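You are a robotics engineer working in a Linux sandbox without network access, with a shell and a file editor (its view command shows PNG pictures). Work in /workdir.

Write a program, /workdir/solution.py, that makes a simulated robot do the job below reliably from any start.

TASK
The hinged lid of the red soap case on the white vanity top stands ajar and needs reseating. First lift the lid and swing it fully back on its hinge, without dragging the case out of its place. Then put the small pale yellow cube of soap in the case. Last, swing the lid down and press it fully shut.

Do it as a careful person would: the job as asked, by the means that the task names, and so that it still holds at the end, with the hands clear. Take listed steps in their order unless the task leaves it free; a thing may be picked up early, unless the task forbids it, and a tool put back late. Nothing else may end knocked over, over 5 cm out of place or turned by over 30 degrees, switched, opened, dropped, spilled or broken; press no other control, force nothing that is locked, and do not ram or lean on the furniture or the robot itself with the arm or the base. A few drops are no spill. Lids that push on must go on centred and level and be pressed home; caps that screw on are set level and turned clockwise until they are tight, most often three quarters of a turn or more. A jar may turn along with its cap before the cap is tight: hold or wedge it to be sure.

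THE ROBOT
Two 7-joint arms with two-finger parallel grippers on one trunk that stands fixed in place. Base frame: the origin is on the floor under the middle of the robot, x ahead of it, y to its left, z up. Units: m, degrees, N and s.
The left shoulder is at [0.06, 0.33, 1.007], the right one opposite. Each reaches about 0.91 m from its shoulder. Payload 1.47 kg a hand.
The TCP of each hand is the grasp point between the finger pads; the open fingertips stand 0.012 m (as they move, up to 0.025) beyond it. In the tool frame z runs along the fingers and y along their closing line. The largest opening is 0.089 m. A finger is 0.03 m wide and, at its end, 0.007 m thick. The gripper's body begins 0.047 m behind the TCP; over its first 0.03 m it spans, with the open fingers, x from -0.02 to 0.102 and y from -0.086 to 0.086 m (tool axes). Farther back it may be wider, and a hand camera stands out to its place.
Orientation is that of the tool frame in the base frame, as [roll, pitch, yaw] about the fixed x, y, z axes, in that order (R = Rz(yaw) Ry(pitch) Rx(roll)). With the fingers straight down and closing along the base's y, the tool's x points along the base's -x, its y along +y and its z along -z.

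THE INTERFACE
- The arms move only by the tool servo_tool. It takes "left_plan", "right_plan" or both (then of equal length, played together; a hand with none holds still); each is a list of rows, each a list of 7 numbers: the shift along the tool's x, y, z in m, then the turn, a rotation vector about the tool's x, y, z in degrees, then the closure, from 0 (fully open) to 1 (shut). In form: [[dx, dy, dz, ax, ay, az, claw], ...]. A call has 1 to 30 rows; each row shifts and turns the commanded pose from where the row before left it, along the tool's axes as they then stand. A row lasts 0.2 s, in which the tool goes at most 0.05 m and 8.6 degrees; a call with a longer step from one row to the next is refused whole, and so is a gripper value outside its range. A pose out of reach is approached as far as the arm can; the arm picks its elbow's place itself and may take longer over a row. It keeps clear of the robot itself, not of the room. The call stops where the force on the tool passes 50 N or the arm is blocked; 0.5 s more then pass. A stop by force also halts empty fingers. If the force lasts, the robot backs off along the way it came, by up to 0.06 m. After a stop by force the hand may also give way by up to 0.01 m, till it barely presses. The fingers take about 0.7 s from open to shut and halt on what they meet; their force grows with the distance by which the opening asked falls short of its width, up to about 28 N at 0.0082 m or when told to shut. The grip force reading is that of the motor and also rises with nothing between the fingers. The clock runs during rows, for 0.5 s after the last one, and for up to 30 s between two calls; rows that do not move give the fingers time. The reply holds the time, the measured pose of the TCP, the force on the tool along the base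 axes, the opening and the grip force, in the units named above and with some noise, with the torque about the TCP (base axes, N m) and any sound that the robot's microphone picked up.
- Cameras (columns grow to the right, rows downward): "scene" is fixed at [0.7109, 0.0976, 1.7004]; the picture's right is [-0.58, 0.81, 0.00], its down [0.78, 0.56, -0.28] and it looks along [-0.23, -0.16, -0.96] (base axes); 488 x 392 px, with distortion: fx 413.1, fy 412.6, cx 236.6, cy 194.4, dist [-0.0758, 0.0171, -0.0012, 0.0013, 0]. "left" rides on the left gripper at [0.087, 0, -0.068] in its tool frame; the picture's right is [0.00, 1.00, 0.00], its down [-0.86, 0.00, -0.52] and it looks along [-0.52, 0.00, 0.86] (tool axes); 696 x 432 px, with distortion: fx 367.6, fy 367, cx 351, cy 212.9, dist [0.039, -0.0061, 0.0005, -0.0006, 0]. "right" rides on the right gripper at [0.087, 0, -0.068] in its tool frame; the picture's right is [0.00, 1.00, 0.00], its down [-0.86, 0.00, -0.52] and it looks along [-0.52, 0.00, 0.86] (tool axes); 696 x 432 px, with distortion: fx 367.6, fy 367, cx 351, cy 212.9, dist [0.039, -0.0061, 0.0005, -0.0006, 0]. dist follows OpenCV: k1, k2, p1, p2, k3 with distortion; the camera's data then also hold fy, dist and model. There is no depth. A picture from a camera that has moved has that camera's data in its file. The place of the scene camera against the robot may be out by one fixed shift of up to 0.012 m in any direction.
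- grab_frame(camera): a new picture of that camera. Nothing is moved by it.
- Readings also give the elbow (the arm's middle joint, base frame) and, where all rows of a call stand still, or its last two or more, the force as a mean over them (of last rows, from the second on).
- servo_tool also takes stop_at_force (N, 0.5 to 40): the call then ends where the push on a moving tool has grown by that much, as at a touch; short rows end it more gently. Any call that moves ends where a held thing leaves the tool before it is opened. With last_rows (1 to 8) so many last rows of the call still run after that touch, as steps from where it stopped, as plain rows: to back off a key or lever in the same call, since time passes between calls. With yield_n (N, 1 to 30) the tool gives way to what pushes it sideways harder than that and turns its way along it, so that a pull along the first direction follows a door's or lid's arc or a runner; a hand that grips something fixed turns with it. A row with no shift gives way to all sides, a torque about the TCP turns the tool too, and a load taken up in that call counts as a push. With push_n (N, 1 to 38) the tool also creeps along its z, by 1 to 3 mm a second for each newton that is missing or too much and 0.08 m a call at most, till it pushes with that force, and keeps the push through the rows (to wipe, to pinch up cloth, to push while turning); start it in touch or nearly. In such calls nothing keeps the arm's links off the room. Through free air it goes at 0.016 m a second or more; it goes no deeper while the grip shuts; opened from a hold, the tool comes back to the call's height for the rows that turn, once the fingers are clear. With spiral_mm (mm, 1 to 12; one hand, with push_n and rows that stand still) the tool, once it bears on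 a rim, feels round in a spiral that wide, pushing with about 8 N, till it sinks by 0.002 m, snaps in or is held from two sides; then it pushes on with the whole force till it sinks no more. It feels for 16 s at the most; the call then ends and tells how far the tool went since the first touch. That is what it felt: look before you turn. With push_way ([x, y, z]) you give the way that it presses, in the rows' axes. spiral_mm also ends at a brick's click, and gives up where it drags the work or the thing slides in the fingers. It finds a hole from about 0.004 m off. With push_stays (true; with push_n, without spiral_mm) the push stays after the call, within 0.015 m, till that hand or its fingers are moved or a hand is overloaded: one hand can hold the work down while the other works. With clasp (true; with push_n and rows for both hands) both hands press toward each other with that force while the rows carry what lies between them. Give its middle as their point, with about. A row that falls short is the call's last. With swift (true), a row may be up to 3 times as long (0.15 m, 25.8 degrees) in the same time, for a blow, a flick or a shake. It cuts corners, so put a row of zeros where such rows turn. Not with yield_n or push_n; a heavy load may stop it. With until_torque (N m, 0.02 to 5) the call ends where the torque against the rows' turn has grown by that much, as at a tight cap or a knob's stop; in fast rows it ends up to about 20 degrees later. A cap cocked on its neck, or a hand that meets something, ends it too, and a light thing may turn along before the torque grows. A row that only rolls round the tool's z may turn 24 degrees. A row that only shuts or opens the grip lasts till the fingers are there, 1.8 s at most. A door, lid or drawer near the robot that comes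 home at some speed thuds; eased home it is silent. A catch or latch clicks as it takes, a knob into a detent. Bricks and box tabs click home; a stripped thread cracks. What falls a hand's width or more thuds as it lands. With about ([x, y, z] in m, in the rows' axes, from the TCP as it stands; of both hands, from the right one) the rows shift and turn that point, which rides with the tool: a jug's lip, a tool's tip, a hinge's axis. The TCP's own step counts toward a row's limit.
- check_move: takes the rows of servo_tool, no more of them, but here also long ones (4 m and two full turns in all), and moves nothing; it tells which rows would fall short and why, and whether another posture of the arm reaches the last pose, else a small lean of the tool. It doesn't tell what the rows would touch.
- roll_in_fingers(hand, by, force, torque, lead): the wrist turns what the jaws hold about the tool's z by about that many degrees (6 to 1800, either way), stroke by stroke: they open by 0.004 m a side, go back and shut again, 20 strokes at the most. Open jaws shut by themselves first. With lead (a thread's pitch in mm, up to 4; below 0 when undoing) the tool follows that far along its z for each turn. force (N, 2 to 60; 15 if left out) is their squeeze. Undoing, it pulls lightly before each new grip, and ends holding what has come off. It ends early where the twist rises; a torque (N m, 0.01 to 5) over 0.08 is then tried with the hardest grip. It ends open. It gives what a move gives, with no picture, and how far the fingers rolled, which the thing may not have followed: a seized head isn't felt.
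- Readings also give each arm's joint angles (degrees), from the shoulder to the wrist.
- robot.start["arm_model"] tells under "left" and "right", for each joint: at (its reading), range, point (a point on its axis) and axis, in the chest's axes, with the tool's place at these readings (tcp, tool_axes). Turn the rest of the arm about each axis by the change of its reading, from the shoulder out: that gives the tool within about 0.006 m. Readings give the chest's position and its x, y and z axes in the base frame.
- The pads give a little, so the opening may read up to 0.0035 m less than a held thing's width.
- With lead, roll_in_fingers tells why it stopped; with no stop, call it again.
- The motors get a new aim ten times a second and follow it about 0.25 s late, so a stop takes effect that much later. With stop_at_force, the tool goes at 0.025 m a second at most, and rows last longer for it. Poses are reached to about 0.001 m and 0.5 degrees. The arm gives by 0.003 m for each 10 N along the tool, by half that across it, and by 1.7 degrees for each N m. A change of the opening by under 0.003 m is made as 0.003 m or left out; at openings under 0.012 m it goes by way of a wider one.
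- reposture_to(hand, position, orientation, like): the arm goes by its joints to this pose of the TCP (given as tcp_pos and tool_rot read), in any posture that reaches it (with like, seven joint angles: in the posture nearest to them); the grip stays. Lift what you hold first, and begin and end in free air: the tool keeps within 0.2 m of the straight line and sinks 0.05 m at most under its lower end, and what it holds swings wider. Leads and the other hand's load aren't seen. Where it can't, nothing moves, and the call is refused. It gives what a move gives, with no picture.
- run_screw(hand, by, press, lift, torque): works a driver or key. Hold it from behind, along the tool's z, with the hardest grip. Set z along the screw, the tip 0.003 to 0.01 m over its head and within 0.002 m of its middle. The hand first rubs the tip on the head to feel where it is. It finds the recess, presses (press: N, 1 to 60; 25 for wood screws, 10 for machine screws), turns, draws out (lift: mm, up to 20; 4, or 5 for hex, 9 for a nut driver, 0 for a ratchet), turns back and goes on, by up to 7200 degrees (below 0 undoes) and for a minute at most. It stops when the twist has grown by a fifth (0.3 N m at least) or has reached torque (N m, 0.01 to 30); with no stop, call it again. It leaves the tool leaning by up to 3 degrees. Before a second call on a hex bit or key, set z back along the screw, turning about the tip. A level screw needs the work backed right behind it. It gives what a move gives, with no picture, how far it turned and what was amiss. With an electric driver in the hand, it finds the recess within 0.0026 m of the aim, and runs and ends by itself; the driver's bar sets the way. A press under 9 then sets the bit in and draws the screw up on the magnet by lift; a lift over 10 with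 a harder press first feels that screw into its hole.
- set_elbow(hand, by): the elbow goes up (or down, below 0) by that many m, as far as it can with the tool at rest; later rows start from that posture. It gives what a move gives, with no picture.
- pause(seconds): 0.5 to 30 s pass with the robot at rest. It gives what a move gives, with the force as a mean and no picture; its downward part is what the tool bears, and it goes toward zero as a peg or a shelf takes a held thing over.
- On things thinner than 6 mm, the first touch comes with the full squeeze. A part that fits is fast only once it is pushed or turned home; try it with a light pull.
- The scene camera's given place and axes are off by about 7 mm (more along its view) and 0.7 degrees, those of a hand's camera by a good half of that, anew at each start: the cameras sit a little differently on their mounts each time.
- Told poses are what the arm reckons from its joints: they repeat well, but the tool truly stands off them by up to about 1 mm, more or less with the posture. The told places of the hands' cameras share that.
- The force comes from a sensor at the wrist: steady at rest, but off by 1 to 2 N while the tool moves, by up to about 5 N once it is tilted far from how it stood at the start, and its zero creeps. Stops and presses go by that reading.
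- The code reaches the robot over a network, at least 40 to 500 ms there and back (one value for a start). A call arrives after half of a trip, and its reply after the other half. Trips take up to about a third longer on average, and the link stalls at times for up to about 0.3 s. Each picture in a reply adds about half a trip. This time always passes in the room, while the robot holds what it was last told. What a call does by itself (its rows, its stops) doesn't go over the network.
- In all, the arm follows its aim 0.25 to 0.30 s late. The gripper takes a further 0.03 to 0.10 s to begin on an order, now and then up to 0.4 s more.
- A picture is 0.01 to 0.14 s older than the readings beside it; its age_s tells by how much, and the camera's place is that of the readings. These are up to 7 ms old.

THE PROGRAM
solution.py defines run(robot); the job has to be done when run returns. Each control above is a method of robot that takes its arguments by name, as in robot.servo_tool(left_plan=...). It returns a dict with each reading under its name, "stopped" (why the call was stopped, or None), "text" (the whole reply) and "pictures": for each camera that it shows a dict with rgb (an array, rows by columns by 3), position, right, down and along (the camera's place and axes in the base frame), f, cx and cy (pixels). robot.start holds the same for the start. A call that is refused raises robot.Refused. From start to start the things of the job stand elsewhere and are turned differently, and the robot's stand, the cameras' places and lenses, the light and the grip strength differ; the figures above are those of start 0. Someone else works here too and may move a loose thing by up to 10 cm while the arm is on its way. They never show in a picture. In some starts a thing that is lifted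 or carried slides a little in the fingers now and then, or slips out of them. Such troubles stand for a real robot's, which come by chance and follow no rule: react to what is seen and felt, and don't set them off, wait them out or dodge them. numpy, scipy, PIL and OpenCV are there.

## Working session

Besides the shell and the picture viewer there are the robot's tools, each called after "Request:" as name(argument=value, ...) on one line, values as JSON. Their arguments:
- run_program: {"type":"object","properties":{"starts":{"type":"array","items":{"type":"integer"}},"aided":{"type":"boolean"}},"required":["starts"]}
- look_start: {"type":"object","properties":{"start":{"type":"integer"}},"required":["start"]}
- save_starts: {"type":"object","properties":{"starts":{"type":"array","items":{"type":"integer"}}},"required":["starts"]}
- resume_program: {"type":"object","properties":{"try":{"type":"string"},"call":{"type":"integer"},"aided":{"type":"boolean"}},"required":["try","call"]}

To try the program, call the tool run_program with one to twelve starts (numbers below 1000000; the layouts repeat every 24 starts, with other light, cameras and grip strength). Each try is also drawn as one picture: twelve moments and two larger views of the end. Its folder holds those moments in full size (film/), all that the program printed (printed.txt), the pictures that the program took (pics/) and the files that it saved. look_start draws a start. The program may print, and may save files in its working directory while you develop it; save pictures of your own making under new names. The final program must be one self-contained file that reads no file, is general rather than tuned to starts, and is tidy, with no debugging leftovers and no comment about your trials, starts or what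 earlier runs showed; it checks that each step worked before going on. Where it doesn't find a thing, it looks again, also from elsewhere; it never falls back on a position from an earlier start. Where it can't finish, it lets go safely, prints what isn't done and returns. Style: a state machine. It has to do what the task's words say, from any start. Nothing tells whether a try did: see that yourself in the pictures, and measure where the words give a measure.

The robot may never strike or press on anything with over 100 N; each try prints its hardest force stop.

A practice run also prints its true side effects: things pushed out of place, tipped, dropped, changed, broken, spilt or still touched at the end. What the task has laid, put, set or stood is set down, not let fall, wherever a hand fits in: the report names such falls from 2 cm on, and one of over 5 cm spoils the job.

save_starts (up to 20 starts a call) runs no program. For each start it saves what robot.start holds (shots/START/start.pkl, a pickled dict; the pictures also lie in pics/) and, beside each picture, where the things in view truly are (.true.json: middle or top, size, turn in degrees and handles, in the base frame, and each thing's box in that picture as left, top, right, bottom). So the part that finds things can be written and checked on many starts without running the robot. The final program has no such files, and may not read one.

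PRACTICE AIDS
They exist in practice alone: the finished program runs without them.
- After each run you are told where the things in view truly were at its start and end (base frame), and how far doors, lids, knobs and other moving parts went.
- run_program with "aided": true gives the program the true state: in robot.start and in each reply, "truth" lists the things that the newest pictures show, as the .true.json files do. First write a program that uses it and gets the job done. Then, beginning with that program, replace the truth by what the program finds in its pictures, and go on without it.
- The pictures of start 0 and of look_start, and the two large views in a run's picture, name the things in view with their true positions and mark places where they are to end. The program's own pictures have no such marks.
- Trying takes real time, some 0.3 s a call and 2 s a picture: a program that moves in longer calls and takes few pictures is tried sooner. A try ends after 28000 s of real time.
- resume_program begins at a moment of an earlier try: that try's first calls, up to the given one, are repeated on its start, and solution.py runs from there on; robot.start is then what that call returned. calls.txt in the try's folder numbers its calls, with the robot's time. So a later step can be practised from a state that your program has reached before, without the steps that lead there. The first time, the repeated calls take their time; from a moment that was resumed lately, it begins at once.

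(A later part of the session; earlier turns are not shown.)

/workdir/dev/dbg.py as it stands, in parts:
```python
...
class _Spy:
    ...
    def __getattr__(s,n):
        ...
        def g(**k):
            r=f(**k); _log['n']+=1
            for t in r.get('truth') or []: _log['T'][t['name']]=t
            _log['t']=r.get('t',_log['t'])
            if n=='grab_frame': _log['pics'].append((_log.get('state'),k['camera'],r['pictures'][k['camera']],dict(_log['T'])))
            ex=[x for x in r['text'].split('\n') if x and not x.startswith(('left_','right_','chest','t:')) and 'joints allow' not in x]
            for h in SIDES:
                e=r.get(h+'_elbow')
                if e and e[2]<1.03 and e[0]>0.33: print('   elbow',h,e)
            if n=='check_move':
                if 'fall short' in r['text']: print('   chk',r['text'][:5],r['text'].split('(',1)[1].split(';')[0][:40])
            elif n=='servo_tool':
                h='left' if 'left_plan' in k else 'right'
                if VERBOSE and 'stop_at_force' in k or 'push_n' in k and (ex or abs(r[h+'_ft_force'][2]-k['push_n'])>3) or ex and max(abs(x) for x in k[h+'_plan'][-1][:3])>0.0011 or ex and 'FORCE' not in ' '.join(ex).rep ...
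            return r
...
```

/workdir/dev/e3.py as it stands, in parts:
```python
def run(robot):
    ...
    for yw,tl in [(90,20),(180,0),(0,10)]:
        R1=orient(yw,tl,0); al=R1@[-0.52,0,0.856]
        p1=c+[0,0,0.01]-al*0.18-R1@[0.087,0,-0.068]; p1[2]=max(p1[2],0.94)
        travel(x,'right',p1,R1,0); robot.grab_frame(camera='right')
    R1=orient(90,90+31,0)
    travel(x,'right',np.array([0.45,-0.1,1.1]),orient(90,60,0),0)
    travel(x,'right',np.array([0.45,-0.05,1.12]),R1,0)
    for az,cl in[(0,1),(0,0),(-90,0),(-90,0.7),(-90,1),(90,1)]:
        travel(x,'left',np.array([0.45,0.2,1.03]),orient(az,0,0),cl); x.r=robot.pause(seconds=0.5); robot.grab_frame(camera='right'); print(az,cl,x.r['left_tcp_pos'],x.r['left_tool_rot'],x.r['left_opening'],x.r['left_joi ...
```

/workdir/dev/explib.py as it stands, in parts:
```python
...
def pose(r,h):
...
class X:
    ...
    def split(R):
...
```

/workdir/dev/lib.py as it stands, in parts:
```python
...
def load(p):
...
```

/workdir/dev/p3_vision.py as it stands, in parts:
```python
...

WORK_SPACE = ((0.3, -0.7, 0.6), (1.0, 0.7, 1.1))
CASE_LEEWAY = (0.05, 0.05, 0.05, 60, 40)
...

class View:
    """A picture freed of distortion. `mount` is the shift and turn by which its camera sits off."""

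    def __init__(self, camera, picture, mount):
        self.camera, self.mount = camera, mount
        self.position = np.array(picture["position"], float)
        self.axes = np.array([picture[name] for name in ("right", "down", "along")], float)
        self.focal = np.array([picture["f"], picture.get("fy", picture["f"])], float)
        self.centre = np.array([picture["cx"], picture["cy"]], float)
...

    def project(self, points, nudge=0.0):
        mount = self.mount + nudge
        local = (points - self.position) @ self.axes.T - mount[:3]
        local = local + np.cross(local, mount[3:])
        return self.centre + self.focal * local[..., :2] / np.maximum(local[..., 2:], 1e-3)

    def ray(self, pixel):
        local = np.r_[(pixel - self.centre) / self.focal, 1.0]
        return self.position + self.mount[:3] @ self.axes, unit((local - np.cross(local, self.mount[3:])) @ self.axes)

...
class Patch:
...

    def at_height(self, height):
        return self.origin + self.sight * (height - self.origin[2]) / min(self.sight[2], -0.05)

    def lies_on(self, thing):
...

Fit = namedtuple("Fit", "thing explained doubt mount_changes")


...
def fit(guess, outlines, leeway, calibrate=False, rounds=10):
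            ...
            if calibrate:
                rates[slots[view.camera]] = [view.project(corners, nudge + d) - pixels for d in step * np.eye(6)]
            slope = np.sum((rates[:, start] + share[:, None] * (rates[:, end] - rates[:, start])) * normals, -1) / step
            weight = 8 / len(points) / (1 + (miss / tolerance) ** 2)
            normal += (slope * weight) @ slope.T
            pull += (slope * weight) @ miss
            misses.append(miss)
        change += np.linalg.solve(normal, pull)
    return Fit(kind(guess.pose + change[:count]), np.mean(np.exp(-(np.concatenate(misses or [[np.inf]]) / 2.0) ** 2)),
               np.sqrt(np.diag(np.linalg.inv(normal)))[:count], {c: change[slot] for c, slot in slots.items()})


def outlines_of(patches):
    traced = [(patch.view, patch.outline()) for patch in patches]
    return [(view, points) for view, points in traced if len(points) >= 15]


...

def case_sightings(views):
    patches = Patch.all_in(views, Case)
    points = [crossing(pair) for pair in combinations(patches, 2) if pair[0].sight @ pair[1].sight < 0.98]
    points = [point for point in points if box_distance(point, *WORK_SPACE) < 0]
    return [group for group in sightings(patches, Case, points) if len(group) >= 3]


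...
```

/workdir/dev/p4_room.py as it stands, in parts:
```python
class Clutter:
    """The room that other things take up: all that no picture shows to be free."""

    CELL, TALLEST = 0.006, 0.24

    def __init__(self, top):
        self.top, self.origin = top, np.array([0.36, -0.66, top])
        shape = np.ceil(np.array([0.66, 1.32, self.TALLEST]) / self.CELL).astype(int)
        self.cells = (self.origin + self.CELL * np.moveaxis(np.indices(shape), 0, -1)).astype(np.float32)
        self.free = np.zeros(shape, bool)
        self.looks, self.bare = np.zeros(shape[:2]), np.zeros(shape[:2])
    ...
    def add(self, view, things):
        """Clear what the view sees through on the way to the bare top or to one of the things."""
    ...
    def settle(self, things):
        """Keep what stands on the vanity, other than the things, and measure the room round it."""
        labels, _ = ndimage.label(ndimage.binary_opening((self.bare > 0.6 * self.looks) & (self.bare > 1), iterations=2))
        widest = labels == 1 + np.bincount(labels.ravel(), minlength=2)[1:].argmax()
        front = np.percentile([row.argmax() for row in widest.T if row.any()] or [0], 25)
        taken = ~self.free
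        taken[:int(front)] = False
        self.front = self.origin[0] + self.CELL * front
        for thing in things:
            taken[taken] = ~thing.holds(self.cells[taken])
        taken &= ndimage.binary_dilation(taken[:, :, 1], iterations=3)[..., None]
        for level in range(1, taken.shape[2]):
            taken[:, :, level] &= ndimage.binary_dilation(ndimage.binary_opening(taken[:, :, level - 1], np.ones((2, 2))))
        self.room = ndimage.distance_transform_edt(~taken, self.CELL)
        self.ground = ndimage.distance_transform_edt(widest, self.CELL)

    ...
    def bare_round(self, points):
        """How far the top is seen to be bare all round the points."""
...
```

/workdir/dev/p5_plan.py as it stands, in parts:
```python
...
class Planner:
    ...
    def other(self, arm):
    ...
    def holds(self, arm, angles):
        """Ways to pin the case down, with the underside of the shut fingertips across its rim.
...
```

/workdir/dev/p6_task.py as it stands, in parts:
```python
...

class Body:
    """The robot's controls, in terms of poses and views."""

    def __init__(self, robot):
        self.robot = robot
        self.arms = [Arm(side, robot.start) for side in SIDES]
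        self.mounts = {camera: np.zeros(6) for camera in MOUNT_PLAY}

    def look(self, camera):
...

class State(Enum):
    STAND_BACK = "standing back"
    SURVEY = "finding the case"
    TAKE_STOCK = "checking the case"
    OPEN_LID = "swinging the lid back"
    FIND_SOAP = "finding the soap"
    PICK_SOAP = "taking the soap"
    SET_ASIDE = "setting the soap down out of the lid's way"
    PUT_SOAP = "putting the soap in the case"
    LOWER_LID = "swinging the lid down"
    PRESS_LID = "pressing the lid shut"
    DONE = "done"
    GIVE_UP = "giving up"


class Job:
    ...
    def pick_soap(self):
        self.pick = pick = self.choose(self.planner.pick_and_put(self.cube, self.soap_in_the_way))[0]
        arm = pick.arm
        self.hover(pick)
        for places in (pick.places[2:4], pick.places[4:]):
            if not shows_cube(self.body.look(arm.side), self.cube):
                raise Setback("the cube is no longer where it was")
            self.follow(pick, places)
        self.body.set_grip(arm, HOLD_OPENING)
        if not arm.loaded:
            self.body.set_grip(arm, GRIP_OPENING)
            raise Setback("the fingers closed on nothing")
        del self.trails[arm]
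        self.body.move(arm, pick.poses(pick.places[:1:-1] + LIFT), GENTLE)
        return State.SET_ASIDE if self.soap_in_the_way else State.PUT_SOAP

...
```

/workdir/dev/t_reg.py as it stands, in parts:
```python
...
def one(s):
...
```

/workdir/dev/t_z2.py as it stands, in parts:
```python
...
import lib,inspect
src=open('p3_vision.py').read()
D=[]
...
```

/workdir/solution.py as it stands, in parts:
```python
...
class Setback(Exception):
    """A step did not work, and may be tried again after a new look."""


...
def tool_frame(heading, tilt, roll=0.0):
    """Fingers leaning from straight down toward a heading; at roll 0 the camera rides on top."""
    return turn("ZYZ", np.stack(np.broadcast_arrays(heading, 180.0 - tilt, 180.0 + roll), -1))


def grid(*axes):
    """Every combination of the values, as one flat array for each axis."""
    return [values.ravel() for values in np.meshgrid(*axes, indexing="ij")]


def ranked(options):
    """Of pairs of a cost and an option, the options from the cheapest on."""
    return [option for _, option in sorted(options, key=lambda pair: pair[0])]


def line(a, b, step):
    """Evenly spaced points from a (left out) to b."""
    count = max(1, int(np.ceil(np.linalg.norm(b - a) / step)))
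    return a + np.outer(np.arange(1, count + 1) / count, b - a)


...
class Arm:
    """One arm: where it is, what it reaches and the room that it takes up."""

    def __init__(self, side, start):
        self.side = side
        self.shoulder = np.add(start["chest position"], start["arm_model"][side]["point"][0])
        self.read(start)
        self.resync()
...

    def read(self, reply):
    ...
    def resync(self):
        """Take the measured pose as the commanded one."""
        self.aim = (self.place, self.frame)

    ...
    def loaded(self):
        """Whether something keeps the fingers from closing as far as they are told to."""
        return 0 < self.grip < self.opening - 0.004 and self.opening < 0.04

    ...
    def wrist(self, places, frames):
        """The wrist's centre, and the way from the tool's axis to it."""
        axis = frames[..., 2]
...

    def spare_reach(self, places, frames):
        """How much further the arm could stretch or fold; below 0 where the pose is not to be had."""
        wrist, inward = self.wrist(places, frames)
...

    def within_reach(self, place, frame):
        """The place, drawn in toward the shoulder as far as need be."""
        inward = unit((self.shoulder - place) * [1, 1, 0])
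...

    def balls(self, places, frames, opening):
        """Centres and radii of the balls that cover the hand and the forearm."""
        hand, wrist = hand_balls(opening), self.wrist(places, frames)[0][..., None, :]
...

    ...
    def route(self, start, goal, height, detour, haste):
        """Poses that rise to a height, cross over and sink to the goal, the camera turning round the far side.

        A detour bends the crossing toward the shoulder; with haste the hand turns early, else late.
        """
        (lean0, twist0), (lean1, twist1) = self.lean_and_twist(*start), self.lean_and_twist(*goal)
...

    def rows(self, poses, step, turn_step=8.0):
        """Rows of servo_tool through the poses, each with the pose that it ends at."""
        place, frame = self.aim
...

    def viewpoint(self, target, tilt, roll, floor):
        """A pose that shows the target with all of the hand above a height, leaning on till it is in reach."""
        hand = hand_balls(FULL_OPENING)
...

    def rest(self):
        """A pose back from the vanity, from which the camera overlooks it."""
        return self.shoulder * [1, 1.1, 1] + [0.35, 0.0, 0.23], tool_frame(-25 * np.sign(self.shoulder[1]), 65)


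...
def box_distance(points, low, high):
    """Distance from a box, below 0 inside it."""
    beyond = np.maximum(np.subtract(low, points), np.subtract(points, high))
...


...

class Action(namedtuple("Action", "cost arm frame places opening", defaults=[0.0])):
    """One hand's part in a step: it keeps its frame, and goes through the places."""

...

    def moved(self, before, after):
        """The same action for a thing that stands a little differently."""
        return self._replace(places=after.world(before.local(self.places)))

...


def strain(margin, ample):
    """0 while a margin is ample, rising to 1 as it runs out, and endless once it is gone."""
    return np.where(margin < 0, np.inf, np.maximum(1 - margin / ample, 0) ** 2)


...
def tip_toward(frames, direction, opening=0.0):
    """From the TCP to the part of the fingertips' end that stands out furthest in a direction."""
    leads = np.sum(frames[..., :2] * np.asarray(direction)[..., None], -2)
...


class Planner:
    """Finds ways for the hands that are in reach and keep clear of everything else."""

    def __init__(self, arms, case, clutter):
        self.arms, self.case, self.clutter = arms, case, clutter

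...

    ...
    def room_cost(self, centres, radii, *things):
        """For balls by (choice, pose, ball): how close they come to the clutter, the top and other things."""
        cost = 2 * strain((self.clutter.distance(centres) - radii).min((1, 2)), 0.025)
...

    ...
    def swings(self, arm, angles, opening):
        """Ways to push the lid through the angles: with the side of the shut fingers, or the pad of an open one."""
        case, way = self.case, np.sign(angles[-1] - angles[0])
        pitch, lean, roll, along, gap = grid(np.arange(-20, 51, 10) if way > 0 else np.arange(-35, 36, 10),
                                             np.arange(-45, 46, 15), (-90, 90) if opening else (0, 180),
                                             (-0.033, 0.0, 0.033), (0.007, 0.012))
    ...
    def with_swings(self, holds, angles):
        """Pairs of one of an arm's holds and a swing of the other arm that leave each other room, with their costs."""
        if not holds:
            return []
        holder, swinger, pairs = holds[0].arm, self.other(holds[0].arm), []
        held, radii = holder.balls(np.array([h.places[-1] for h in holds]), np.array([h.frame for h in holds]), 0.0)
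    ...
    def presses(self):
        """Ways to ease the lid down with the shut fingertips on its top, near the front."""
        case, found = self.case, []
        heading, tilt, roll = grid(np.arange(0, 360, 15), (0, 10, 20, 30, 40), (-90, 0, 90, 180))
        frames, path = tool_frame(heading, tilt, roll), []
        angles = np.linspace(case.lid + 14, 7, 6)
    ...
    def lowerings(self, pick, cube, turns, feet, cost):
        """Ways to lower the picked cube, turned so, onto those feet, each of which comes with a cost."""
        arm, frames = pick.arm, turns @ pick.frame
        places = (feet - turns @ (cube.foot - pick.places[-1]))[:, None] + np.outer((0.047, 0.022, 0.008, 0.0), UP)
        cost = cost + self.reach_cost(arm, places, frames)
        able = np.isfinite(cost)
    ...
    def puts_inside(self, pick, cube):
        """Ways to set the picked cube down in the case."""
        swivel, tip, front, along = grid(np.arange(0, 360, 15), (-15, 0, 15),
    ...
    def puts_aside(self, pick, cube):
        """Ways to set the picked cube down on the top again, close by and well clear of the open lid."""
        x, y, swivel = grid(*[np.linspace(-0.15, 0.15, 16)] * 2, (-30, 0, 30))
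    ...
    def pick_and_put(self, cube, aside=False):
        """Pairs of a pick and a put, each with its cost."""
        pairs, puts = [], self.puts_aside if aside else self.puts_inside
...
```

```bash
cp -r /workdir/dev /tmp/dev_bak3; cd /workdir/dev && cat > p1_base.py <<'EOF'
"""Swing the lid of the red soap case fully back, put the cube of soap in the case, and press the lid shut.

A state machine, Job, takes the steps in their order and looks after each of them whether it has worked. The case and
the cube are found by fitting their shapes to their outlines in pictures from several sides; all else on the vanity is
kept as a map of the room that it takes up. The case stands loose, so one hand pins it down by its rim while the other
pushes the lid round. After a setback the hands back out the way they came, and everything is looked for anew.

Units are m, degrees and N. Places are in the base frame unless said otherwise, and a pose is a place and a frame.
"""

from collections import Counter, namedtuple
from contextlib import contextmanager
from copy import copy
from enum import Enum
from itertools import combinations, product

import cv2
import numpy as np
from scipy import ndimage
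from scipy.spatial.distance import cdist
from scipy.spatial.transform import Rotation

UP = np.array([0.0, 0.0, 1.0])
SIDES = ("left", "right")

# The arms.
WRIST_BACK, WRIST_OFFSET = 0.247, 0.076  # the wrist lies so far behind the TCP and beside the tool's axis
ARM_FOLDED, ARM_STRETCH = 0.24, 0.632  # the least and the most from shoulder to wrist
ROLL_LIMIT = 145.0  # how far the hand's camera may turn from pointing away from the shoulder
FOREARM_RADIUS = 0.07
EASY_POSTURE = [0, -45, 0, 135, 0, 45, 0]

# The hands and the cameras.
FULL_OPENING, FINGER_HALF_WIDTH, TIP_THICKNESS, TIP_TAPER = 0.089, 0.0155, 0.006, 0.3
FINGER_BALLS = 48  # so many of the balls that cover a hand cover its fingertips
CAMERA_PLACE, CAMERA_AIM = np.array([0.087, 0.0, -0.068]), np.array([-0.52, 0.0, 0.854])
MOUNT_PLAY = {"left": (0.003, 0.006), "right": (0.003, 0.006), "scene": (0.010, 0.012)}  # in m and radians

# The case and the soap.
CASE_HALF_DEPTH, CASE_HALF_LENGTH, CASE_HEIGHT = 0.034, 0.050, 0.032
CASE_CORNER, CASE_WALL, CASE_FLOOR = 0.012, 0.003, 0.004
LID_LENGTH, LID_THICKNESS, LID_STOP = 0.068, 0.010, 130.0
CUBE_WIDTH, CUBE_HEIGHT = 0.027, 0.024

# Looking: where things may stand, how far a fit may move each part of a pose, and the tilts and rolls to look from.
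WORK_SPACE = ((0.3, -0.7, 0.6), (1.0, 0.7, 1.1))
CASE_LEEWAY = (0.05, 0.05, 0.05, 60, 40)
CASE_DRIFT = (0.01, 0.01, 0.0003, 10, 30)
CUBE_LEEWAY = (0.02, 0.02, 0.0005, 45)
SURVEY_VIEWS = ((10, -75), (25, 0), (10, 75))
CHECK_VIEWS = ((15, 65),)
SOAP_VIEWS = ((15, 60), (15, -60))

# Handling.
BRISK, GENTLE, CREEP = 0.04, 0.012, 0.001  # the length of a row in the open, near things, and feeling for a touch
HOVER = 0.07  # a hand takes its last look from so far back
LANDING = 0.007  # the holding hand starts to feel for the rim from so far above it
LIFT = 0.008  # the cube is lifted by so much before it is drawn away
GRIP_OPENING, HOLD_OPENING, RELEASE_OPENING = 0.047, 0.014, 0.034
HOLD_FORCE, HOLD_LEAN = 12.0, 10.0  # the push on the rim leans inward, so that it cannot tip the case
PRESS_FORCES = (10.0, 17.0, 26.0, 38.0)

# Judging: the angles that count as fully back, as ready to be pressed, and as shut without and with a click.
LID_OPEN, LID_LOWERED, LID_SHUT, LID_CLICKED = 127.0, 38.0, 1.5, 2.5
MOST_SETBACKS, MOST_VISITS = 5, 8


class Setback(Exception):
    """A step did not work, and may be tried again after a new look."""


# ------------------------------------------------------------------ geometry

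def unit(v):
    return v / np.maximum(np.linalg.norm(v, axis=-1, keepdims=True), 1e-9)


def wrap(degrees):
    return (degrees + 180.0) % 360.0 - 180.0


def turn(axes, degrees):
    return Rotation.from_euler(axes, degrees, degrees=True).as_matrix()


def tool_frame(heading, tilt, roll=0.0):
    """Fingers leaning from straight down toward a heading; at roll 0 the camera rides on top."""
    return turn("ZYZ", np.stack(np.broadcast_arrays(heading, 180.0 - tilt, 180.0 + roll), -1))


def grid(*axes):
    """Every combination of the values, as one flat array for each axis."""
    return [values.ravel() for values in np.meshgrid(*axes, indexing="ij")]


def ranked(options):
    """Of pairs of a cost and an option, the options from the cheapest on."""
    return [option for _, option in sorted(options, key=lambda pair: pair[0])]


def line(a, b, step):
    """Evenly spaced points from a (left out) to b."""
    count = max(1, int(np.ceil(np.linalg.norm(b - a) / step)))
    return a + np.outer(np.arange(1, count + 1) / count, b - a)


def box_corners(low, high):
    return np.array(list(product(*zip(low, high))))


def box_distance(points, low, high):
    """Distance from a box, below 0 inside it."""
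    beyond = np.maximum(np.subtract(low, points), np.subtract(points, high))
    return np.linalg.norm(np.maximum(beyond, 0), axis=-1) + np.minimum(beyond.max(-1), 0)


# ------------------------------------------------------------------ the arms

def tip_depth(opening):
    """How far the fingertips stand beyond the TCP; they swing on links."""
    return np.sqrt(0.055 ** 2 - (opening / 2 - 0.009) ** 2) - 0.030


def hand_balls(opening):
    """Balls (x, y, z, radius) that cover a hand, in its tool frame: fingertips, knuckles, body, camera and flange."""
    tip, pad, balls = tip_depth(opening), opening / 2, []
    for y, z, radius in ((0.003, 0.003, 0.003), (0.003, 0.014, 0.003), (0.009, 0.0145, 0.003),
                         (0.006, 0.024, 0.006), (0.006, 0.032, 0.006), (0.007, 0.041, 0.007)):
        reach = FINGER_HALF_WIDTH - radius
        for x in np.linspace(-reach, reach, 5 if radius < 0.005 else 3):
            balls += [(x, s * (pad + y), tip - z, radius) for s in (-1, 1)]
    for s in (-1, 1):
        balls += [(0, s * (pad + y), tip - z, 0.013) for y, z in ((0.012, 0.052), (0.026, 0.064), (0.040, 0.071))]
        balls += [(x, s * 0.045, -0.056, 0.010) for x in (-0.016, 0.016)]
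    for z, y, radius in ((-0.072, 0.028, 0.029), (-0.100, 0.024, 0.034), (-0.130, 0.016, 0.039)):
        balls += [(0, s * y, z, radius) for s in (-1, 0, 1)]
    balls += [(0.094, 0, -0.084, 0.022), (0.070, 0, -0.103, 0.010), (0.053, 0, -0.115, 0.010),
              (-0.043, 0, -0.102, 0.027), (0, 0, -0.168, 0.050), (0, 0, -0.210, 0.048), (0, 0, -0.250, 0.048)]
    return np.array(balls)


class Arm:
    """One arm: where it is, what it reaches and the room that it takes up.

    `place`, `frame`, `force` and `opening` are measured; `aim` and `grip` are the pose and opening it was told.
    """

    def __init__(self, side, start):
        self.side = side
        self.shoulder = np.add(start["chest position"], start["arm_model"][side]["point"][0])
        self.read(start)
        self.resync()
        self.grip, self.idle_force = self.opening, self.force

    def read(self, reply):
        self.place = np.array(reply[self.side + "_tcp_pos"])
        self.frame = turn("xyz", reply[self.side + "_tool_rot"])
        self.force = np.array(reply[self.side + "_ft_force"])
        self.opening = reply[self.side + "_opening"]

    def resync(self):
        """Take the measured pose as the commanded one."""
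        self.aim = (self.place, self.frame)

    @property
    def loaded(self):
        """Whether something keeps the fingers from closing as far as they are told to."""
        return 0 < self.grip < self.opening - 0.004 and self.opening < 0.04

    def heading(self, place):
        away = place - self.shoulder
        return np.degrees(np.arctan2(away[..., 1], away[..., 0]))

    def wrist(self, places, frames):
        """The wrist's centre, and the way from the tool's axis to it."""
        axis = frames[..., 2]
        centre = places - WRIST_BACK * axis
        inward = self.shoulder - centre
        inward = unit(inward - np.sum(inward * axis, -1, keepdims=True) * axis)
        return centre + WRIST_OFFSET * inward, inward

    def spare_reach(self, places, frames):
        """How much further the arm could stretch or fold; below 0 where the pose is not to be had."""
        wrist, inward = self.wrist(places, frames)
        length = np.linalg.norm(wrist - self.shoulder, axis=-1)
        spare = np.minimum(ARM_STRETCH - length, length - ARM_FOLDED)
        rolled = -np.sum(inward * frames[..., 0], -1) < np.cos(np.radians(ROLL_LIMIT))
        return np.where(rolled, -1.0, spare)

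    def within_reach(self, place, frame):
        """The place, drawn in toward the shoulder as far as need be."""
        inward = unit((self.shoulder - place) * [1, 1, 0])
        for _ in range(4):
            lack = np.linalg.norm(self.wrist(place, frame)[0] - self.shoulder) - ARM_STRETCH
            place = place + inward * max(lack, 0.0)
        return place

    def balls(self, places, frames, opening):
        """Centres and radii of the balls that cover the hand and the forearm."""
        hand, wrist = hand_balls(opening), self.wrist(places, frames)[0][..., None, :]
        forearm = wrist + unit(self.shoulder - wrist) * np.array([0.0, 0.08, 0.16])[:, None]
        centres = places[..., None, :] + hand[:, :3] @ np.swapaxes(frames, -1, -2)
        return np.concatenate([centres, forearm], -2), np.r_[hand[:, 3], [FOREARM_RADIUS] * 3]

    def lean_and_twist(self, place, frame):
        """A frame as a lean from straight down, and the heading of the camera, counted round the far side."""
        axis = np.cross(-UP, frame[:, 2])
        lean = unit(axis) * np.arccos(np.clip(-frame[2, 2], -1, 1))
        camera = Rotation.from_rotvec(-lean).apply(frame[:, 0])
        heading = self.heading(place)
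        return lean, heading + wrap(np.degrees(np.arctan2(camera[1], camera[0])) - heading)

    def route(self, start, goal, height, detour, haste):
        """Poses that rise to a height, cross over and sink to the goal, the camera turning round the far side.

        A detour bends the crossing toward the shoulder; with haste the hand turns early, else late.
        """
        (lean0, twist0), (lean1, twist1) = self.lean_and_twist(*start), self.lean_and_twist(*goal)
        tops = [np.r_[p[:2], max(p[2], height)] for p in (start[0], goal[0])]
        home = unit((self.shoulder * [1, 1.5, 1] - (tops[0] + tops[1]) / 2) * [1, 1, 0])
        swing = abs(twist1 - twist0) + np.degrees(np.linalg.norm(lean1 - lean0))
        count = 1 + int(max((np.linalg.norm(tops[1] - tops[0]) + 2 * abs(detour)) / 0.028, swing / 7))
        poses = [(p, start[1]) for p in line(start[0], tops[0], 0.03)]
        for t in np.arange(1, count + 1) / count:
            s = t + haste * t * (1 - t)
            frame = Rotation.from_rotvec(lean0 + s * (lean1 - lean0)).as_matrix()
            place = tops[0] + t * (tops[1] - tops[0]) + home * detour * np.sin(np.pi * t)
            poses.append((place, frame @ tool_frame(twist0 + s * (twist1 - twist0), 0)))
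        poses += [(p, goal[1]) for p in line(tops[1], goal[0], 0.03)]
        return [(self.within_reach(p, frame), frame) for p, frame in poses[:-1]] + [goal]

    def rows(self, poses, step, turn_step=8.0):
        """Rows of servo_tool through the poses, each with the pose that it ends at."""
        place, frame = self.aim
        claw, rows = float(np.clip(1 - self.grip / FULL_OPENING, 0, 1)), []
        for next_place, next_frame in poses:
            shift, swing = next_place - place, Rotation.from_matrix(frame.T @ next_frame).as_rotvec(degrees=True)
            count = int(np.ceil(max(1, np.linalg.norm(shift) / step, np.linalg.norm(swing) / turn_step)))
            shift, swing = shift / count, swing / count
            for _ in range(count):
                row = [float(v) for v in (*(frame.T @ shift), *swing, claw)]
                place, frame = place + shift, frame @ Rotation.from_rotvec(swing, degrees=True).as_matrix()
                rows.append((row, (place, frame)))
        return rows

    def viewpoint(self, target, tilt, roll, floor):
        """A pose that shows the target with all of the hand above a height, leaning on till it is in reach."""
        hand = hand_balls(FULL_OPENING)
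        for lean in np.arange(tilt, 86, 5):
            frame = tool_frame(self.heading(target), lean, roll * np.sign(self.shoulder[1]))
            sight = unit(frame @ (CAMERA_AIM + [0.08, 0, 0]))
            lowest = np.min((hand[:, :3] - CAMERA_PLACE) @ frame[2] - hand[:, 3])
            camera = target + sight * (floor - lowest - target[2]) / min(sight[2], -0.4)
            place = camera - frame @ CAMERA_PLACE
            if self.spare_reach(place, frame) > 0.01:
                break
        return self.within_reach(place, frame), frame

    def rest(self):
        """A pose back from the vanity, from which the camera overlooks it."""
        return self.shoulder * [1, 1.1, 1] + [0.35, 0.0, 0.23], tool_frame(-25 * np.sign(self.shoulder[1]), 65)
EOF
cat > p2_things.py <<'EOF'


# ------------------------------------------------------------------ the things

def rounded_slab(flat_z, round_z, fillet):
    """Corners of a slab with the outline of the case, one face of which has a fillet all round."""
    arc = np.radians(np.concatenate([np.linspace(0, 90, 5) + 90 * k for k in range(4)]))
    outward = np.c_[np.cos(arc), np.sin(arc)]
    middles = np.repeat([(1, 1), (-1, 1), (-1, -1), (1, -1)], 5, 0) * (CASE_HALF_DEPTH - CASE_CORNER,
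                                                                      CASE_HALF_LENGTH - CASE_CORNER)
    rise = np.sign(flat_z - round_z) * fillet
    rings = [(0, flat_z)]
    rings += [(fillet * (1 - np.cos(t)), round_z + rise * (1 - np.sin(t))) for t in (0, 0.8, np.pi / 2)]
    return np.vstack([np.c_[middles + (CASE_CORNER - inset) * outward, np.full(20, z)] for inset, z in rings])


class Thing:
    """Something that stands on the vanity. Its pose begins with the middle of its foot and its heading."""

    def __init__(self, pose):
        self.pose = np.array(pose, float)
        self.foot, self.heading = self.pose[:3], self.pose[3]
        self.axes = turn("z", self.heading)

    def parts(self):
        """The corners of each of its convex parts."""
        raise NotImplementedError

    @property
    def middle(self):
        return np.vstack(self.parts()).mean(0)

    def shift_from(self, other):
        """How far the furthest corner of its first part lies from where the other has it."""
        return np.linalg.norm(self.parts()[0] - other.parts()[0], axis=1).max()

    def world(self, points):
        return self.foot + np.asarray(points) @ self.axes.T

    def local(self, points):
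        return (points - self.foot) @ self.axes


class Case(Thing):
    """The soap case: x toward its front, y along the hinge. The pose ends with the lid's angle."""

    SEEN_WIDTH = 0.088
    CORE = np.array([CASE_HALF_DEPTH, CASE_HALF_LENGTH]) - CASE_CORNER
    HINGE = np.array([-CASE_HALF_DEPTH, 0.0, 0.033])
    TAB = ((LID_LENGTH - 0.005, -0.012, 0.0), (LID_LENGTH + 0.006, 0.012, 0.004))
    TUB_CORNERS = rounded_slab(CASE_HEIGHT, 0.0, 0.008)
    LID_CORNERS = rounded_slab(0.003, LID_THICKNESS, 0.003) + [CASE_HALF_DEPTH, 0, 0]

    @property
    def lid(self):
        return self.pose[4]

    def with_lid(self, angle):
        return Case([*self.pose[:4], angle])

    def lid_axes(self, angle):
        """Columns: away from the hinge, along it, and out of the lid's top."""
        return self.axes @ turn("y", -angle)

    def on_lid(self, points, angle):
        return self.world(self.HINGE) + np.asarray(points) @ self.lid_axes(angle).T

    def parts(self):
        return [self.world(self.TUB_CORNERS), self.on_lid(self.LID_CORNERS, self.lid),
                self.on_lid(box_corners(*self.TAB), self.lid)]

    def beyond_rim(self, local):
        """How far points in the case's own axes lie outside its outline, seen from above."""
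        return box_distance(local[..., :2], -self.CORE, self.CORE) - CASE_CORNER

    def outward(self, local):
        """For points on the rim in the case's own axes, the level direction out of the case."""
        return unit(local[..., :2] - np.clip(local[..., :2], -self.CORE, self.CORE)) @ self.axes.T[:2]

    def wall_distance(self, points):
        local = self.local(points)
        across = np.abs(self.beyond_rim(local) + CASE_WALL / 2) - CASE_WALL / 2
        return np.hypot(np.maximum(across, 0), np.maximum(local[..., 2] - CASE_HEIGHT, 0))

    def lid_distance(self, points, angle):
        local = (points - self.world(self.HINGE)) @ self.lid_axes(angle)
        slab = box_distance(local, (0, -CASE_HALF_LENGTH, 0), (LID_LENGTH, CASE_HALF_LENGTH, LID_THICKNESS))
        return np.minimum(slab, box_distance(local, *self.TAB))

    def distance(self, points):
        return np.minimum(self.wall_distance(points), self.lid_distance(points, self.lid))

    def covers(self, points):
        """Which points lie in it, or so close that no picture tells them from it."""
        local = self.local(points)
        over_tub = (self.beyond_rim(local) < 0.012) & (local[..., 2] < 0.09)
        return over_tub | (self.lid_distance(points, self.lid) < 0.012)

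    @staticmethod
    def paint(view):
        """Which pixels are red, and a shade that rises from there to the vanity top."""
        red, green, blue = np.moveaxis(view.rgb, -1, 0)
        rest = np.maximum(green, blue)
        mask = (red > 1.55 * rest + 6) & (np.abs(green - blue) < 0.25 * (red - rest) + 4)
        return mask, (rest - red) / 15


class Cube(Thing):
    """The cube of soap."""

    SEEN_WIDTH = 0.033
    BOX = ((-CUBE_WIDTH / 2, -CUBE_WIDTH / 2, 0.0), (CUBE_WIDTH / 2, CUBE_WIDTH / 2, CUBE_HEIGHT))

    def parts(self):
        return [self.world(box_corners(*self.BOX))]

    def covers(self, points):
        """Which points lie in it, or so close that no picture tells them from it."""
        return box_distance(self.local(points), *self.BOX) < 0.016

    @staticmethod
    def paint(view):
        """Which pixels are pale yellow, and a shade that rises from there to the vanity top."""
        red, green, blue = np.moveaxis(cv2.GaussianBlur(view.rgb, (0, 0), 0.8) / view.white, -1, 0)
        yellowness = (2 * green - red - blue) / (green + 0.03)
        mask = (yellowness > 0.09) & (yellowness < 0.36) & (red > 0.97 * green) & (blue > 0.4 * green) & (green > 0.2)
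        return mask, -np.clip(yellowness, 0, 0.25) / 0.05
EOF
python - <<'EOF'
p=open('p3_vision.py').read()
a=p.index('WORK_SPACE = '); b=p.index('class View:')
p=p[:a]+p[b:]
p=p.replace('''Fit = namedtuple("Fit", "thing explained doubt mount_changes")
''','''class Fit(namedtuple("Fit", "thing explained mount_changes")):
    """A thing as it fits best, the share of the outlines that it explains, and what that took of the mounts."""
''')
p=p.replace('''    return Fit(kind(guess.pose + change[:count]), np.mean(np.exp(-(np.concatenate(misses or [[np.inf]]) / 2.0) ** 2)),
               np.sqrt(np.diag(np.linalg.inv(normal)))[:count], {c: change[slot] for c, slot in slots.items()})
''','''    explained = np.mean(np.exp(-(np.concatenate(misses) / 2.0) ** 2)) if misses else 0.0
    return Fit(kind(guess.pose + change[:count]), explained, {camera: change[slot] for camera, slot in slots.items()})
''')
p=p.replace('''    def project(self, points, nudge=0.0):
''','''    def project(self, points, nudge=0.0):
        """The pixels at which points show, were the camera's mount nudged so."""
''')
p=p.replace('''    def ray(self, pixel):
''','''    def ray(self, pixel):
        """The origin and the direction of a pixel's line of sight."""
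''')
p=p.replace('''    def at_height(self, height):
''','''    def at_height(self, height):
        """Where its line of sight comes down to a height."""
''')
p=p.replace('''def case_sightings(views):
''','''def case_sightings(views):
    """Groups of red patches from three views or more that could be the case."""
''')
p=p.replace('''def outlines_of(patches):
''','''def outlines_of(patches):
    """Pairs of a view and the points of an outline, for the patches that have enough of one."""
''')
open('p3_vision.py','w').write(p)
p=open('p4_room.py').read()
p=p.replace('''        labels, _ = ndimage.label(ndimage.binary_opening((self.bare > 0.6 * self.looks) & (self.bare > 1), iterations=2))
''','''        bare = ndimage.binary_opening((self.bare > 0.6 * self.looks) & (self.bare > 1), iterations=2)
        labels, _ = ndimage.label(bare)
''')
p=p.replace('''            taken[:, :, level] &= ndimage.binary_dilation(ndimage.binary_opening(taken[:, :, level - 1], np.ones((2, 2))))
''','''            support = ndimage.binary_opening(taken[:, :, level - 1], np.ones((2, 2)))
            taken[:, :, level] &= ndimage.binary_dilation(support)
''')
p=p.replace('thing.holds(','thing.covers(')
p=p.replace('''    """The room that other things take up: all that no picture shows to be free."""
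''','''    """The room that other things take up on a top: all that no picture shows to be free.

    Once settled, `room` holds each cell's distance from it, `ground` each spot's distance from the end of the bare top,
    and `front` the x of the vanity's front edge.
    """
''')
open('p4_room.py','w').write(p)
EOF
grep -n "doubt\|\.distance(" p[0-9]_*.py | grep -v "self.clutter.distance"
```

```text
p5_plan.py:70:            room.append(self.case.distance(centres))
p5_plan.py:96:            cost += strain((thing.distance(centres) - radii).min((1, 2)) - 0.001, 0.010)
```

```bash
cd /workdir/dev && cat > p5_plan.py <<'EOF'


# ------------------------------------------------------------------ planning

class Action(namedtuple("Action", "cost arm frame places opening", defaults=[0.0])):
    """One hand's part in a step: it keeps its frame, and goes through the places."""

    def poses(self, places):
        return [(place, self.frame) for place in places]

    def moved(self, before, after):
        """The same action for a thing that stands a little differently."""
        return self._replace(places=after.world(before.local(self.places)))

    def is_like(self, other):
        return self.arm is other.arm and np.abs(self.frame - other.frame).max() < 0.2


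def strain(margin, ample):
    """0 while a margin is ample, rising to 1 as it runs out, and endless once it is gone."""
    return np.where(margin < 0, np.inf, np.maximum(1 - margin / ample, 0) ** 2)


def cheapest(cost, count, alike=1):
    """The indices of the lowest finite costs, taking only one of each run of `alike` choices."""
    best = cost.reshape(-1, alike).argmin(1) + np.arange(0, len(cost), alike)
    best = best[np.argsort(cost[best])[:count]]
    return best[np.isfinite(cost[best])]


def way_in(places, frames):
    """Three places on the way to each of these: down from above, and then along the fingers."""
    back = -HOVER * frames[..., 2]
    return np.stack([places + back + 0.04 * UP, places + back, places + back / 2], -2)


def tip_toward(frames, direction, opening=0.0):
    """From the TCP to the part of the fingertips' end that stands out furthest in a direction."""
    leads = np.sum(frames[..., :2] * np.asarray(direction)[..., None], -2)
    local = np.clip(leads * 10, -1, 1) * [FINGER_HALF_WIDTH, TIP_THICKNESS]
    return np.sum(frames[..., :2] * local[..., None, :], -1) + tip_depth(opening) * frames[..., 2]


class Planner:
    """Finds ways for the hands that are in reach and keep clear of everything else.

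    For each kind of action it lays out a grid of choices, and charges each for the margins that it uses up.
    """

    def __init__(self, arms, case, clutter):
        self.arms, self.case, self.clutter = arms, case, clutter

    def other(self, arm):
        return next(each for each in self.arms if each is not arm)

    def reach_cost(self, arm, places, frames):
        """For places by (choice, pose): how close they come to the end of the arm's reach."""
        return strain(arm.spare_reach(places, frames[:, None]).min(1), 0.04)

    def room_cost(self, centres, radii, *things):
        """For balls by (choice, pose, ball): how close they come to the clutter, the top and other things."""
        cost = 2 * strain((self.clutter.distance(centres) - radii).min((1, 2)), 0.025)
        cost += strain((centres[..., 2] - radii - self.clutter.top)[..., FINGER_BALLS:].min((1, 2)) - 0.005, 0.015)
        for thing in things:
            cost += strain((thing.distance(centres) - radii).min((1, 2)) - 0.001, 0.010)
        return cost

    # Through free air

    def clearance(self, arm, poses):
        """For each pose, the room between the arm with its load and all else: clutter, top, other arm and case."""
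        places, frames = (np.array(part) for part in zip(*poses))
        centres, radii = arm.balls(places, frames, arm.opening if arm.loaded else arm.grip)
        if arm.loaded:
            centres = np.concatenate([centres, (places + 0.02 * frames[..., 2])[:, None]], 1)
            radii = np.r_[radii, 0.018]
        other = self.other(arm)
        others, other_radii = other.balls(other.place, other.frame, other.opening)
        room = [self.clutter.distance(centres), centres[..., 2] - self.clutter.top,
                (cdist(centres.reshape(-1, 3), others) - other_radii).min(1).reshape(centres.shape[:2])]
        if self.case:
            room.append(self.case.distance(centres))
        return (np.min(room, 0) - radii).min(1)

    def routes(self, arm, start, goal):
        """Routes between two poses that keep clear of all else, the best first; a load goes low and over the top."""
        high, found = max(start[0][2], goal[0][2]), []
        least = min(0.012, self.clearance(arm, [start, goal]).min() - 0.004)
        heights = (0.0, *(high + np.array([0, 0.03, 0.06, 0.11, 0.18])))
        for height, detour, haste in product(heights, (0.0, 0.07, -0.07, 0.16), (-1, 0, 1)):
            poses = arm.route(start, goal, height, detour, haste)
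            places, room = np.array([place for place, _ in poses]), self.clearance(arm, poses)
            if room.min() > least:
                cost = np.sum(np.maximum(1 - room / 0.04, 0) ** 2) + 0.1 * len(poses) + 3 * abs(detour)
                if arm.loaded:
                    cost += 20 * places[:, 2].max() + 100 * max(self.clutter.front + 0.03 - places[:, 0].min(), 0)
                found.append((cost + 0.05 * abs(haste), poses))
        return ranked(found)

    # The lid

    def rest_on_rim(self, frames, flat, spots):
        """Where the TCP is when the shut fingertips rest on the rim at the spots, and how far they overlap it.

        Fingers that lie `flat` bear on their underside, others on its edge alone.
        """
        case = self.case
        width, length = grid(np.linspace(-0.015, 0.015, 13), np.linspace(0, 1, 5))
        length = np.outer(np.where(flat, 0.014, 0.0), length)
        under = -np.sign(frames[:, 2, 1:2]) * (TIP_THICKNESS + TIP_TAPER * length)
        soles = np.stack(np.broadcast_arrays(width, under, tip_depth(0.0) - length), -1) @ np.swapaxes(frames, 1, 2)
        places = spots - soles.mean(1)
        soles = case.local(places[:, None] + soles)
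        beyond = case.beyond_rim(soles)
        lowest = np.where(np.abs(beyond + CASE_WALL / 2) < 0.002, soles[..., 2], CASE_HEIGHT).min(1)
        return places + np.outer(CASE_HEIGHT - lowest, UP), np.minimum(-0.001 - beyond.min(1), beyond.max(1) + 0.002)

    def holds(self, arm, angles):
        """Ways to pin the case down by its rim, clear of the lid as that goes through the angles.

        Places: three on the way in, one just above the rim, and the one on it.
        """
        case = self.case
        rim = np.array([(0.0325, 0.024), (0.0325, 0.036), (0.0295, 0.0455), (0.020, 0.0485), (0.010, 0.0485)])
        slides = (-0.010, -0.007, -0.003, 0.003, 0.007, 0.010)
        heading, tilt, roll, pitch = grid(np.arange(0, 360, 15), (12, 25, 37, 48, 57, 65), (-90, 90), (-15, 0, 15))
        frames = tool_frame(heading, tilt, roll) @ turn("y", pitch)
        near_reach = np.flatnonzero(arm.spare_reach(case.middle, frames) > -0.07)
        choice, side, spot, slide = grid(near_reach, (-1, 1), range(len(rim)), slides)
        frames, tilt, pitch = frames[choice], tilt[choice], pitch[choice]
        spots = np.c_[rim[spot, 0], rim[spot, 1] * side, np.full(len(spot), CASE_HEIGHT)]
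        touch, overlap = self.rest_on_rim(frames, tilt > 50, case.world(spots) + slide[:, None] * frames[..., 0])
        above = touch + LANDING * (UP + np.tan(np.radians(HOLD_LEAN)) * case.outward(spots))
        places = np.concatenate([way_in(above, frames), above[:, None], touch[:, None]], 1)

        from_edge = case.world(spots)[:, 0] - min(self.clutter.front, case.foot[0] - 0.015)
        cost = 2 * strain(overlap - 0.0025, 0.005) + self.reach_cost(arm, places[:, 2:], frames)
        cost += 2 * strain(from_edge - 0.003, 0.025) + (tilt / 130) ** 2 + (pitch / 35) ** 2
        from_lid = np.where(np.isfinite(cost), 1.0, -1.0)
        meetings = ((slice(2, 4), [min(angles)]), (slice(0, 4), [max(angles)]), (slice(4, 5), angles[1:-1:2]))
        for stages, lids in meetings:
            able = from_lid > 0.001
            centres, radii = arm.balls(places[able, stages], frames[able, None], 0.0)
            for angle in lids:
                from_lid[able] = np.minimum(from_lid[able], (case.lid_distance(centres, angle) - radii).min((1, 2)))
        cost += 2 * strain(from_lid - 0.001, 0.006)
        able = np.isfinite(cost)
        cost[able] += self.room_cost(*arm.balls(places[able], frames[able, None], 0.0))
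        return [Action(cost[k], arm, frames[k], places[k]) for k in cheapest(cost, 200, len(rim) * len(slides))]

    def swings(self, arm, angles, opening):
        """Ways to push the lid through the angles: with the side of the shut fingers, or the pad of an open one.

        Places: four on the way in, one for each angle, and four on the way out.
        """
        case, way = self.case, np.sign(angles[-1] - angles[0])
        gaps = (0.007, 0.012)
        pitch, lean, roll, along, gap = grid(np.arange(-20, 51, 10) if way > 0 else np.arange(-35, 36, 10),
                                             np.arange(-45, 46, 15), (-90, 90) if opening else (0, 180),
                                             (-0.033, 0.0, 0.033), gaps)
        upright = tool_frame(case.heading + 180, pitch)
        down, push = upright[..., 2], way * upright[..., 0]
        frames = upright @ turn("XZ", np.c_[lean, roll])
        nose = tip_toward(frames, push + down, opening) - push * (TIP_THICKNESS + opening / 2 if opening else 0.0)
        edge = np.array([LID_LENGTH, 0, LID_THICKNESS if way < 0 else 0]) + np.outer(along, (0, 1, 0))
        path = []
        for angle in angles:
            outward = case.lid_axes(angle)[:, 0]
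            facing = np.minimum(push @ outward, 0)[:, None]
            overlap = (0.012 + 0.009 * facing ** 2) * np.where(facing < 0, down, -outward)
            path.append(case.on_lid(edge, angle) + overlap - nose)
        before = path[0] - push * gap[:, None]
        after = path[-1] - 0.014 * way * case.lid_axes(angles[-1])[:, 2]
        places = np.concatenate([way_in(before, frames), np.stack([before, *path, after], 1),
                                 way_in(after, frames)[:, ::-1]], 1)

        leverage = np.sqrt(1 - np.minimum(push @ case.lid_axes(angles[0])[:, 0], 0) ** 2)
        cost = 2 * strain(leverage - 0.2, 0.45) + self.reach_cost(arm, places[:, 2:-2], frames) + (lean / 110) ** 2
        able = np.isfinite(cost)
        centres, radii = arm.balls(places[able], frames[able, None], opening)
        lids = [angles[0]] * 4 + list(angles) + [angles[-1]] * 4
        from_lid = np.stack([case.lid_distance(centres[:, k], angle) for k, angle in enumerate(lids)], 1) - radii
        pushing = np.sum((centres[:, 4, :FINGER_BALLS] - (path[0] + nose)[able, None]) * push[able, None], -1) < 0.01
        from_lid[:, 4:-4, :FINGER_BALLS] += np.where(pushing, np.inf, 0.0)[:, None]
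        cost[able] += strain(from_lid.min((1, 2)) - 0.003, 0.007) + self.room_cost(centres, radii)
        cost[able] += strain((case.wall_distance(centres) - radii).min((1, 2)) - 0.002, 0.006)
        return [Action(cost[k], arm, frames[k], places[k], opening) for k in cheapest(cost, 50, len(gaps))]

    def with_swings(self, holds, angles):
        """Pairs of one of an arm's holds and a swing of the other arm that leave each other room, with their costs.

        Room round a forearm counts for half, since the arm picks its elbow's place itself.
        """
        if not holds:
            return []
        holder, swinger, pairs = holds[0].arm, self.other(holds[0].arm), []
        held, radii = holder.balls(np.array([h.places[-1] for h in holds]), np.array([h.frame for h in holds]), 0.0)
        some = np.r_[0:FINGER_BALLS:5, FINGER_BALLS:len(radii)]
        held, radii = held[:, some].reshape(-1, 3), radii[some]
        trust = np.where(np.maximum.outer(radii, radii) < FOREARM_RADIUS, 1.0, 0.5)
        for swing in self.swings(swinger, angles, 0.0) + self.swings(swinger, angles, FULL_OPENING):
            swept = swinger.balls(swing.places[1::2], swing.frame, swing.opening)[0][:, some]
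            gaps = cdist(held, swept.reshape(-1, 3)).reshape(len(holds), len(radii), -1, len(radii)).min(2)
            gaps = (trust * (gaps - np.add.outer(radii, radii))).min((1, 2))
            cost = swing.cost + np.array([h.cost for h in holds]) + 2 * strain(gaps - 0.005, 0.035)
            pairs += [(cost[k], (holds[k], swing)) for k in cheapest(cost, 3)]
        return pairs

    def hold_and_swing(self, angles):
        """Such pairs with either arm holding."""
        return [pair for arm in self.arms for pair in self.with_swings(self.holds(arm, angles), angles)]

    def presses(self):
        """Ways to ease the lid down with the shut fingertips on its top, near the front.

        Places: three on the way in, and then along the lid's arc to just short of its catch.
        """
        case, found = self.case, []
        heading, tilt, roll = grid(np.arange(0, 360, 15), (0, 10, 20, 30, 40), (-90, 0, 90, 180))
        frames, path = tool_frame(heading, tilt, roll), []
        angles, lowest = np.linspace(case.lid + 14, 7, 6), tip_toward(frames, -UP)
        for angle in angles:
            normal = case.lid_axes(angle)[:, 2]
            stands_out = (tip_toward(frames, -normal) - lowest) @ normal
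            path.append(case.on_lid((0.056, 0, LID_THICKNESS), angle) - lowest - stands_out[:, None] * normal)
        places = np.concatenate([way_in(path[0], frames), np.stack(path, 1)], 1)

        lids = [case.lid] * 3 + list(np.minimum(angles, case.lid))
        overhang = np.where(tilt == 0, np.abs(frames[..., 0] @ case.axes[:, 0]), 0)
        for arm in self.arms:
            centres, radii = arm.balls(places, frames[:, None], 0.0)
            from_lid = np.min([case.lid_distance(centres[:, k], angle) for k, angle in enumerate(lids)], 0) - radii
            cost = self.reach_cost(arm, places[:, 2:], frames) + self.room_cost(centres, radii) + (tilt / 60) ** 2
            cost += strain(from_lid[:, FINGER_BALLS:].min(1) - 0.002, 0.015) + 0.3 * overhang
            found += [Action(cost[k], arm, frames[k], places[k]) for k in cheapest(cost, 10)]
        return found

    # The soap

    def picks(self, arm, cube):
        """Ways to take the cube by two of its sides.

        Places: four on the way in, and two with the fingers coming down round it.
        """
        heading, tilt = grid(cube.heading + np.arange(0, 360, 90), np.arange(-45, 46, 7.5))
        frames = tool_frame(heading, tilt)
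        tips = cube.foot + np.outer(0.005 + FINGER_HALF_WIDTH * np.abs(frames[:, 2, 0]), UP)
        grasp = tips + frames[..., 2] * (np.array([0.012, 0.012, 0.0]) - tip_depth(CUBE_WIDTH))
        near = grasp - 0.035 * frames[..., 2]
        places = np.concatenate([way_in(near, frames), np.stack([near, (near + grasp) / 2, grasp], 1)], 1)

        cost = self.reach_cost(arm, places[:, 2:], frames) + (tilt / 70) ** 2
        in_and_out = np.concatenate([places, places + LIFT * UP], 1)
        cost += self.room_cost(*arm.balls(in_and_out, frames[:, None], GRIP_OPENING), self.case)
        return [Action(cost[k], arm, frames[k], places[k], GRIP_OPENING) for k in cheapest(cost, 30)]

    def lowerings(self, pick, cube, turns, feet, cost):
        """Ways to lower the picked cube, turned so, onto those feet, each of which comes with a cost.

        Places: three straight above the last, at which the cube is borne.
        """
        arm, frames = pick.arm, turns @ pick.frame
        places = (feet - turns @ (cube.foot - pick.places[-1]))[:, None] + np.outer((0.047, 0.022, 0.008, 0.0), UP)
        cost = cost + self.reach_cost(arm, places, frames)
        able = np.isfinite(cost)
        cost[able] += self.room_cost(*arm.balls(places[able], frames[able, None], RELEASE_OPENING), self.case)
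        return [Action(cost[k], arm, frames[k], places[k], HOLD_OPENING) for k in cheapest(cost, 12)]

    def puts_inside(self, pick, cube):
        """Ways to set the picked cube down in the case."""
        swivel, tip, front, along = grid(np.arange(0, 360, 15), (-15, 0, 15),
                                         np.linspace(-0.011, 0.011, 5), np.linspace(-0.022, 0.022, 5))
        turns = turn("z", swivel) @ Rotation.from_rotvec(np.outer(tip, pick.frame[:, 1]), degrees=True).as_matrix()
        feet = self.case.world(np.c_[front, along, CASE_FLOOR + CUBE_WIDTH / 2 * np.sin(np.radians(np.abs(tip)))])
        corners = feet[:, None] + (cube.parts()[0] - cube.foot) @ np.swapaxes(turns, 1, 2)
        inside = -CASE_WALL - self.case.beyond_rim(self.case.local(corners)).max(1)
        return self.lowerings(pick, cube, turns, feet, strain(inside - 0.002, 0.008) + (tip / 20) ** 2)

    def puts_aside(self, pick, cube):
        """Ways to set the picked cube down on the top again, close by and well clear of the open lid."""
        x, y, swivel = grid(np.linspace(-0.15, 0.15, 16), np.linspace(-0.15, 0.15, 16), (-30, 0, 30))
        feet = cube.foot + np.c_[x, y, 0 * x]
        cost = strain(self.case.lid_distance(feet + 0.07 * UP, LID_STOP) - 0.055, 0.045)
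        cost += strain(self.clutter.bare_round(feet) - 0.02, 0.04) + 4 * np.hypot(x, y) + (swivel / 90) ** 2
        return self.lowerings(pick, cube, turn("z", swivel), feet, cost)

    def pick_and_put(self, cube, aside=False):
        """Pairs of a pick and a put, each with its cost."""
        pairs, puts = [], self.puts_aside if aside else self.puts_inside
        for pick in ranked((pick.cost, pick) for arm in self.arms for pick in self.picks(arm, cube)):
            if len(pairs) >= 8 and pick.cost > min(cost for cost, _ in pairs):
                break
            pairs += [(pick.cost + put.cost, (pick, put)) for put in puts(pick, cube)[:1]]
        return pairs
EOF
python - <<'EOF'
p=open('p6_task.py').read()
a=p.index('BRISK, GENTLE, CREEP = '); b=p.index('class Body:'); p=p[:a]+p[b:]
a=p.index('EASY_POSTURE = [0'); b=p.index('class State(Enum)'); p=p[:a]+p[b:]
p=p.replace('pick.places[:1:-1] + LIFT)','pick.places[:1:-1] + LIFT * UP)')
open('p6_task.py','w').write(p)
EOF
python t_reg.py cmp;  awk 'length>120{print FILENAME": "FNR": "length}' p[0-9]_*.py
```

```text
[True, True, True, True, True, [False, True, True, True, True, True], True, True, True, True, True, True]
```

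```bash
cd /workdir/dev && python - <<'EOF'
import pickle,numpy as np
src=open('t_reg.py').read().split('with Pool')[0]
exec(src)
a=one(13)[0]; b=pickle.load(open('/tmp/reg.pkl','rb'))[5][0]
print(a[0],b[0])
for x,y in zip(a[1:],b[1:]): print(x[0],y[0],[float(np.abs(np.array(p)-np.array(q)).max()) for p,q in zip(x[1],y[1])])
EOF
```

```text
(338,) (338,)
0.60736 0.60736 [1.8288, 0.0]
0.60736 0.60736 [1.8288, 0.0]
0.67867 0.67867 [1.8288, 0.0]
```

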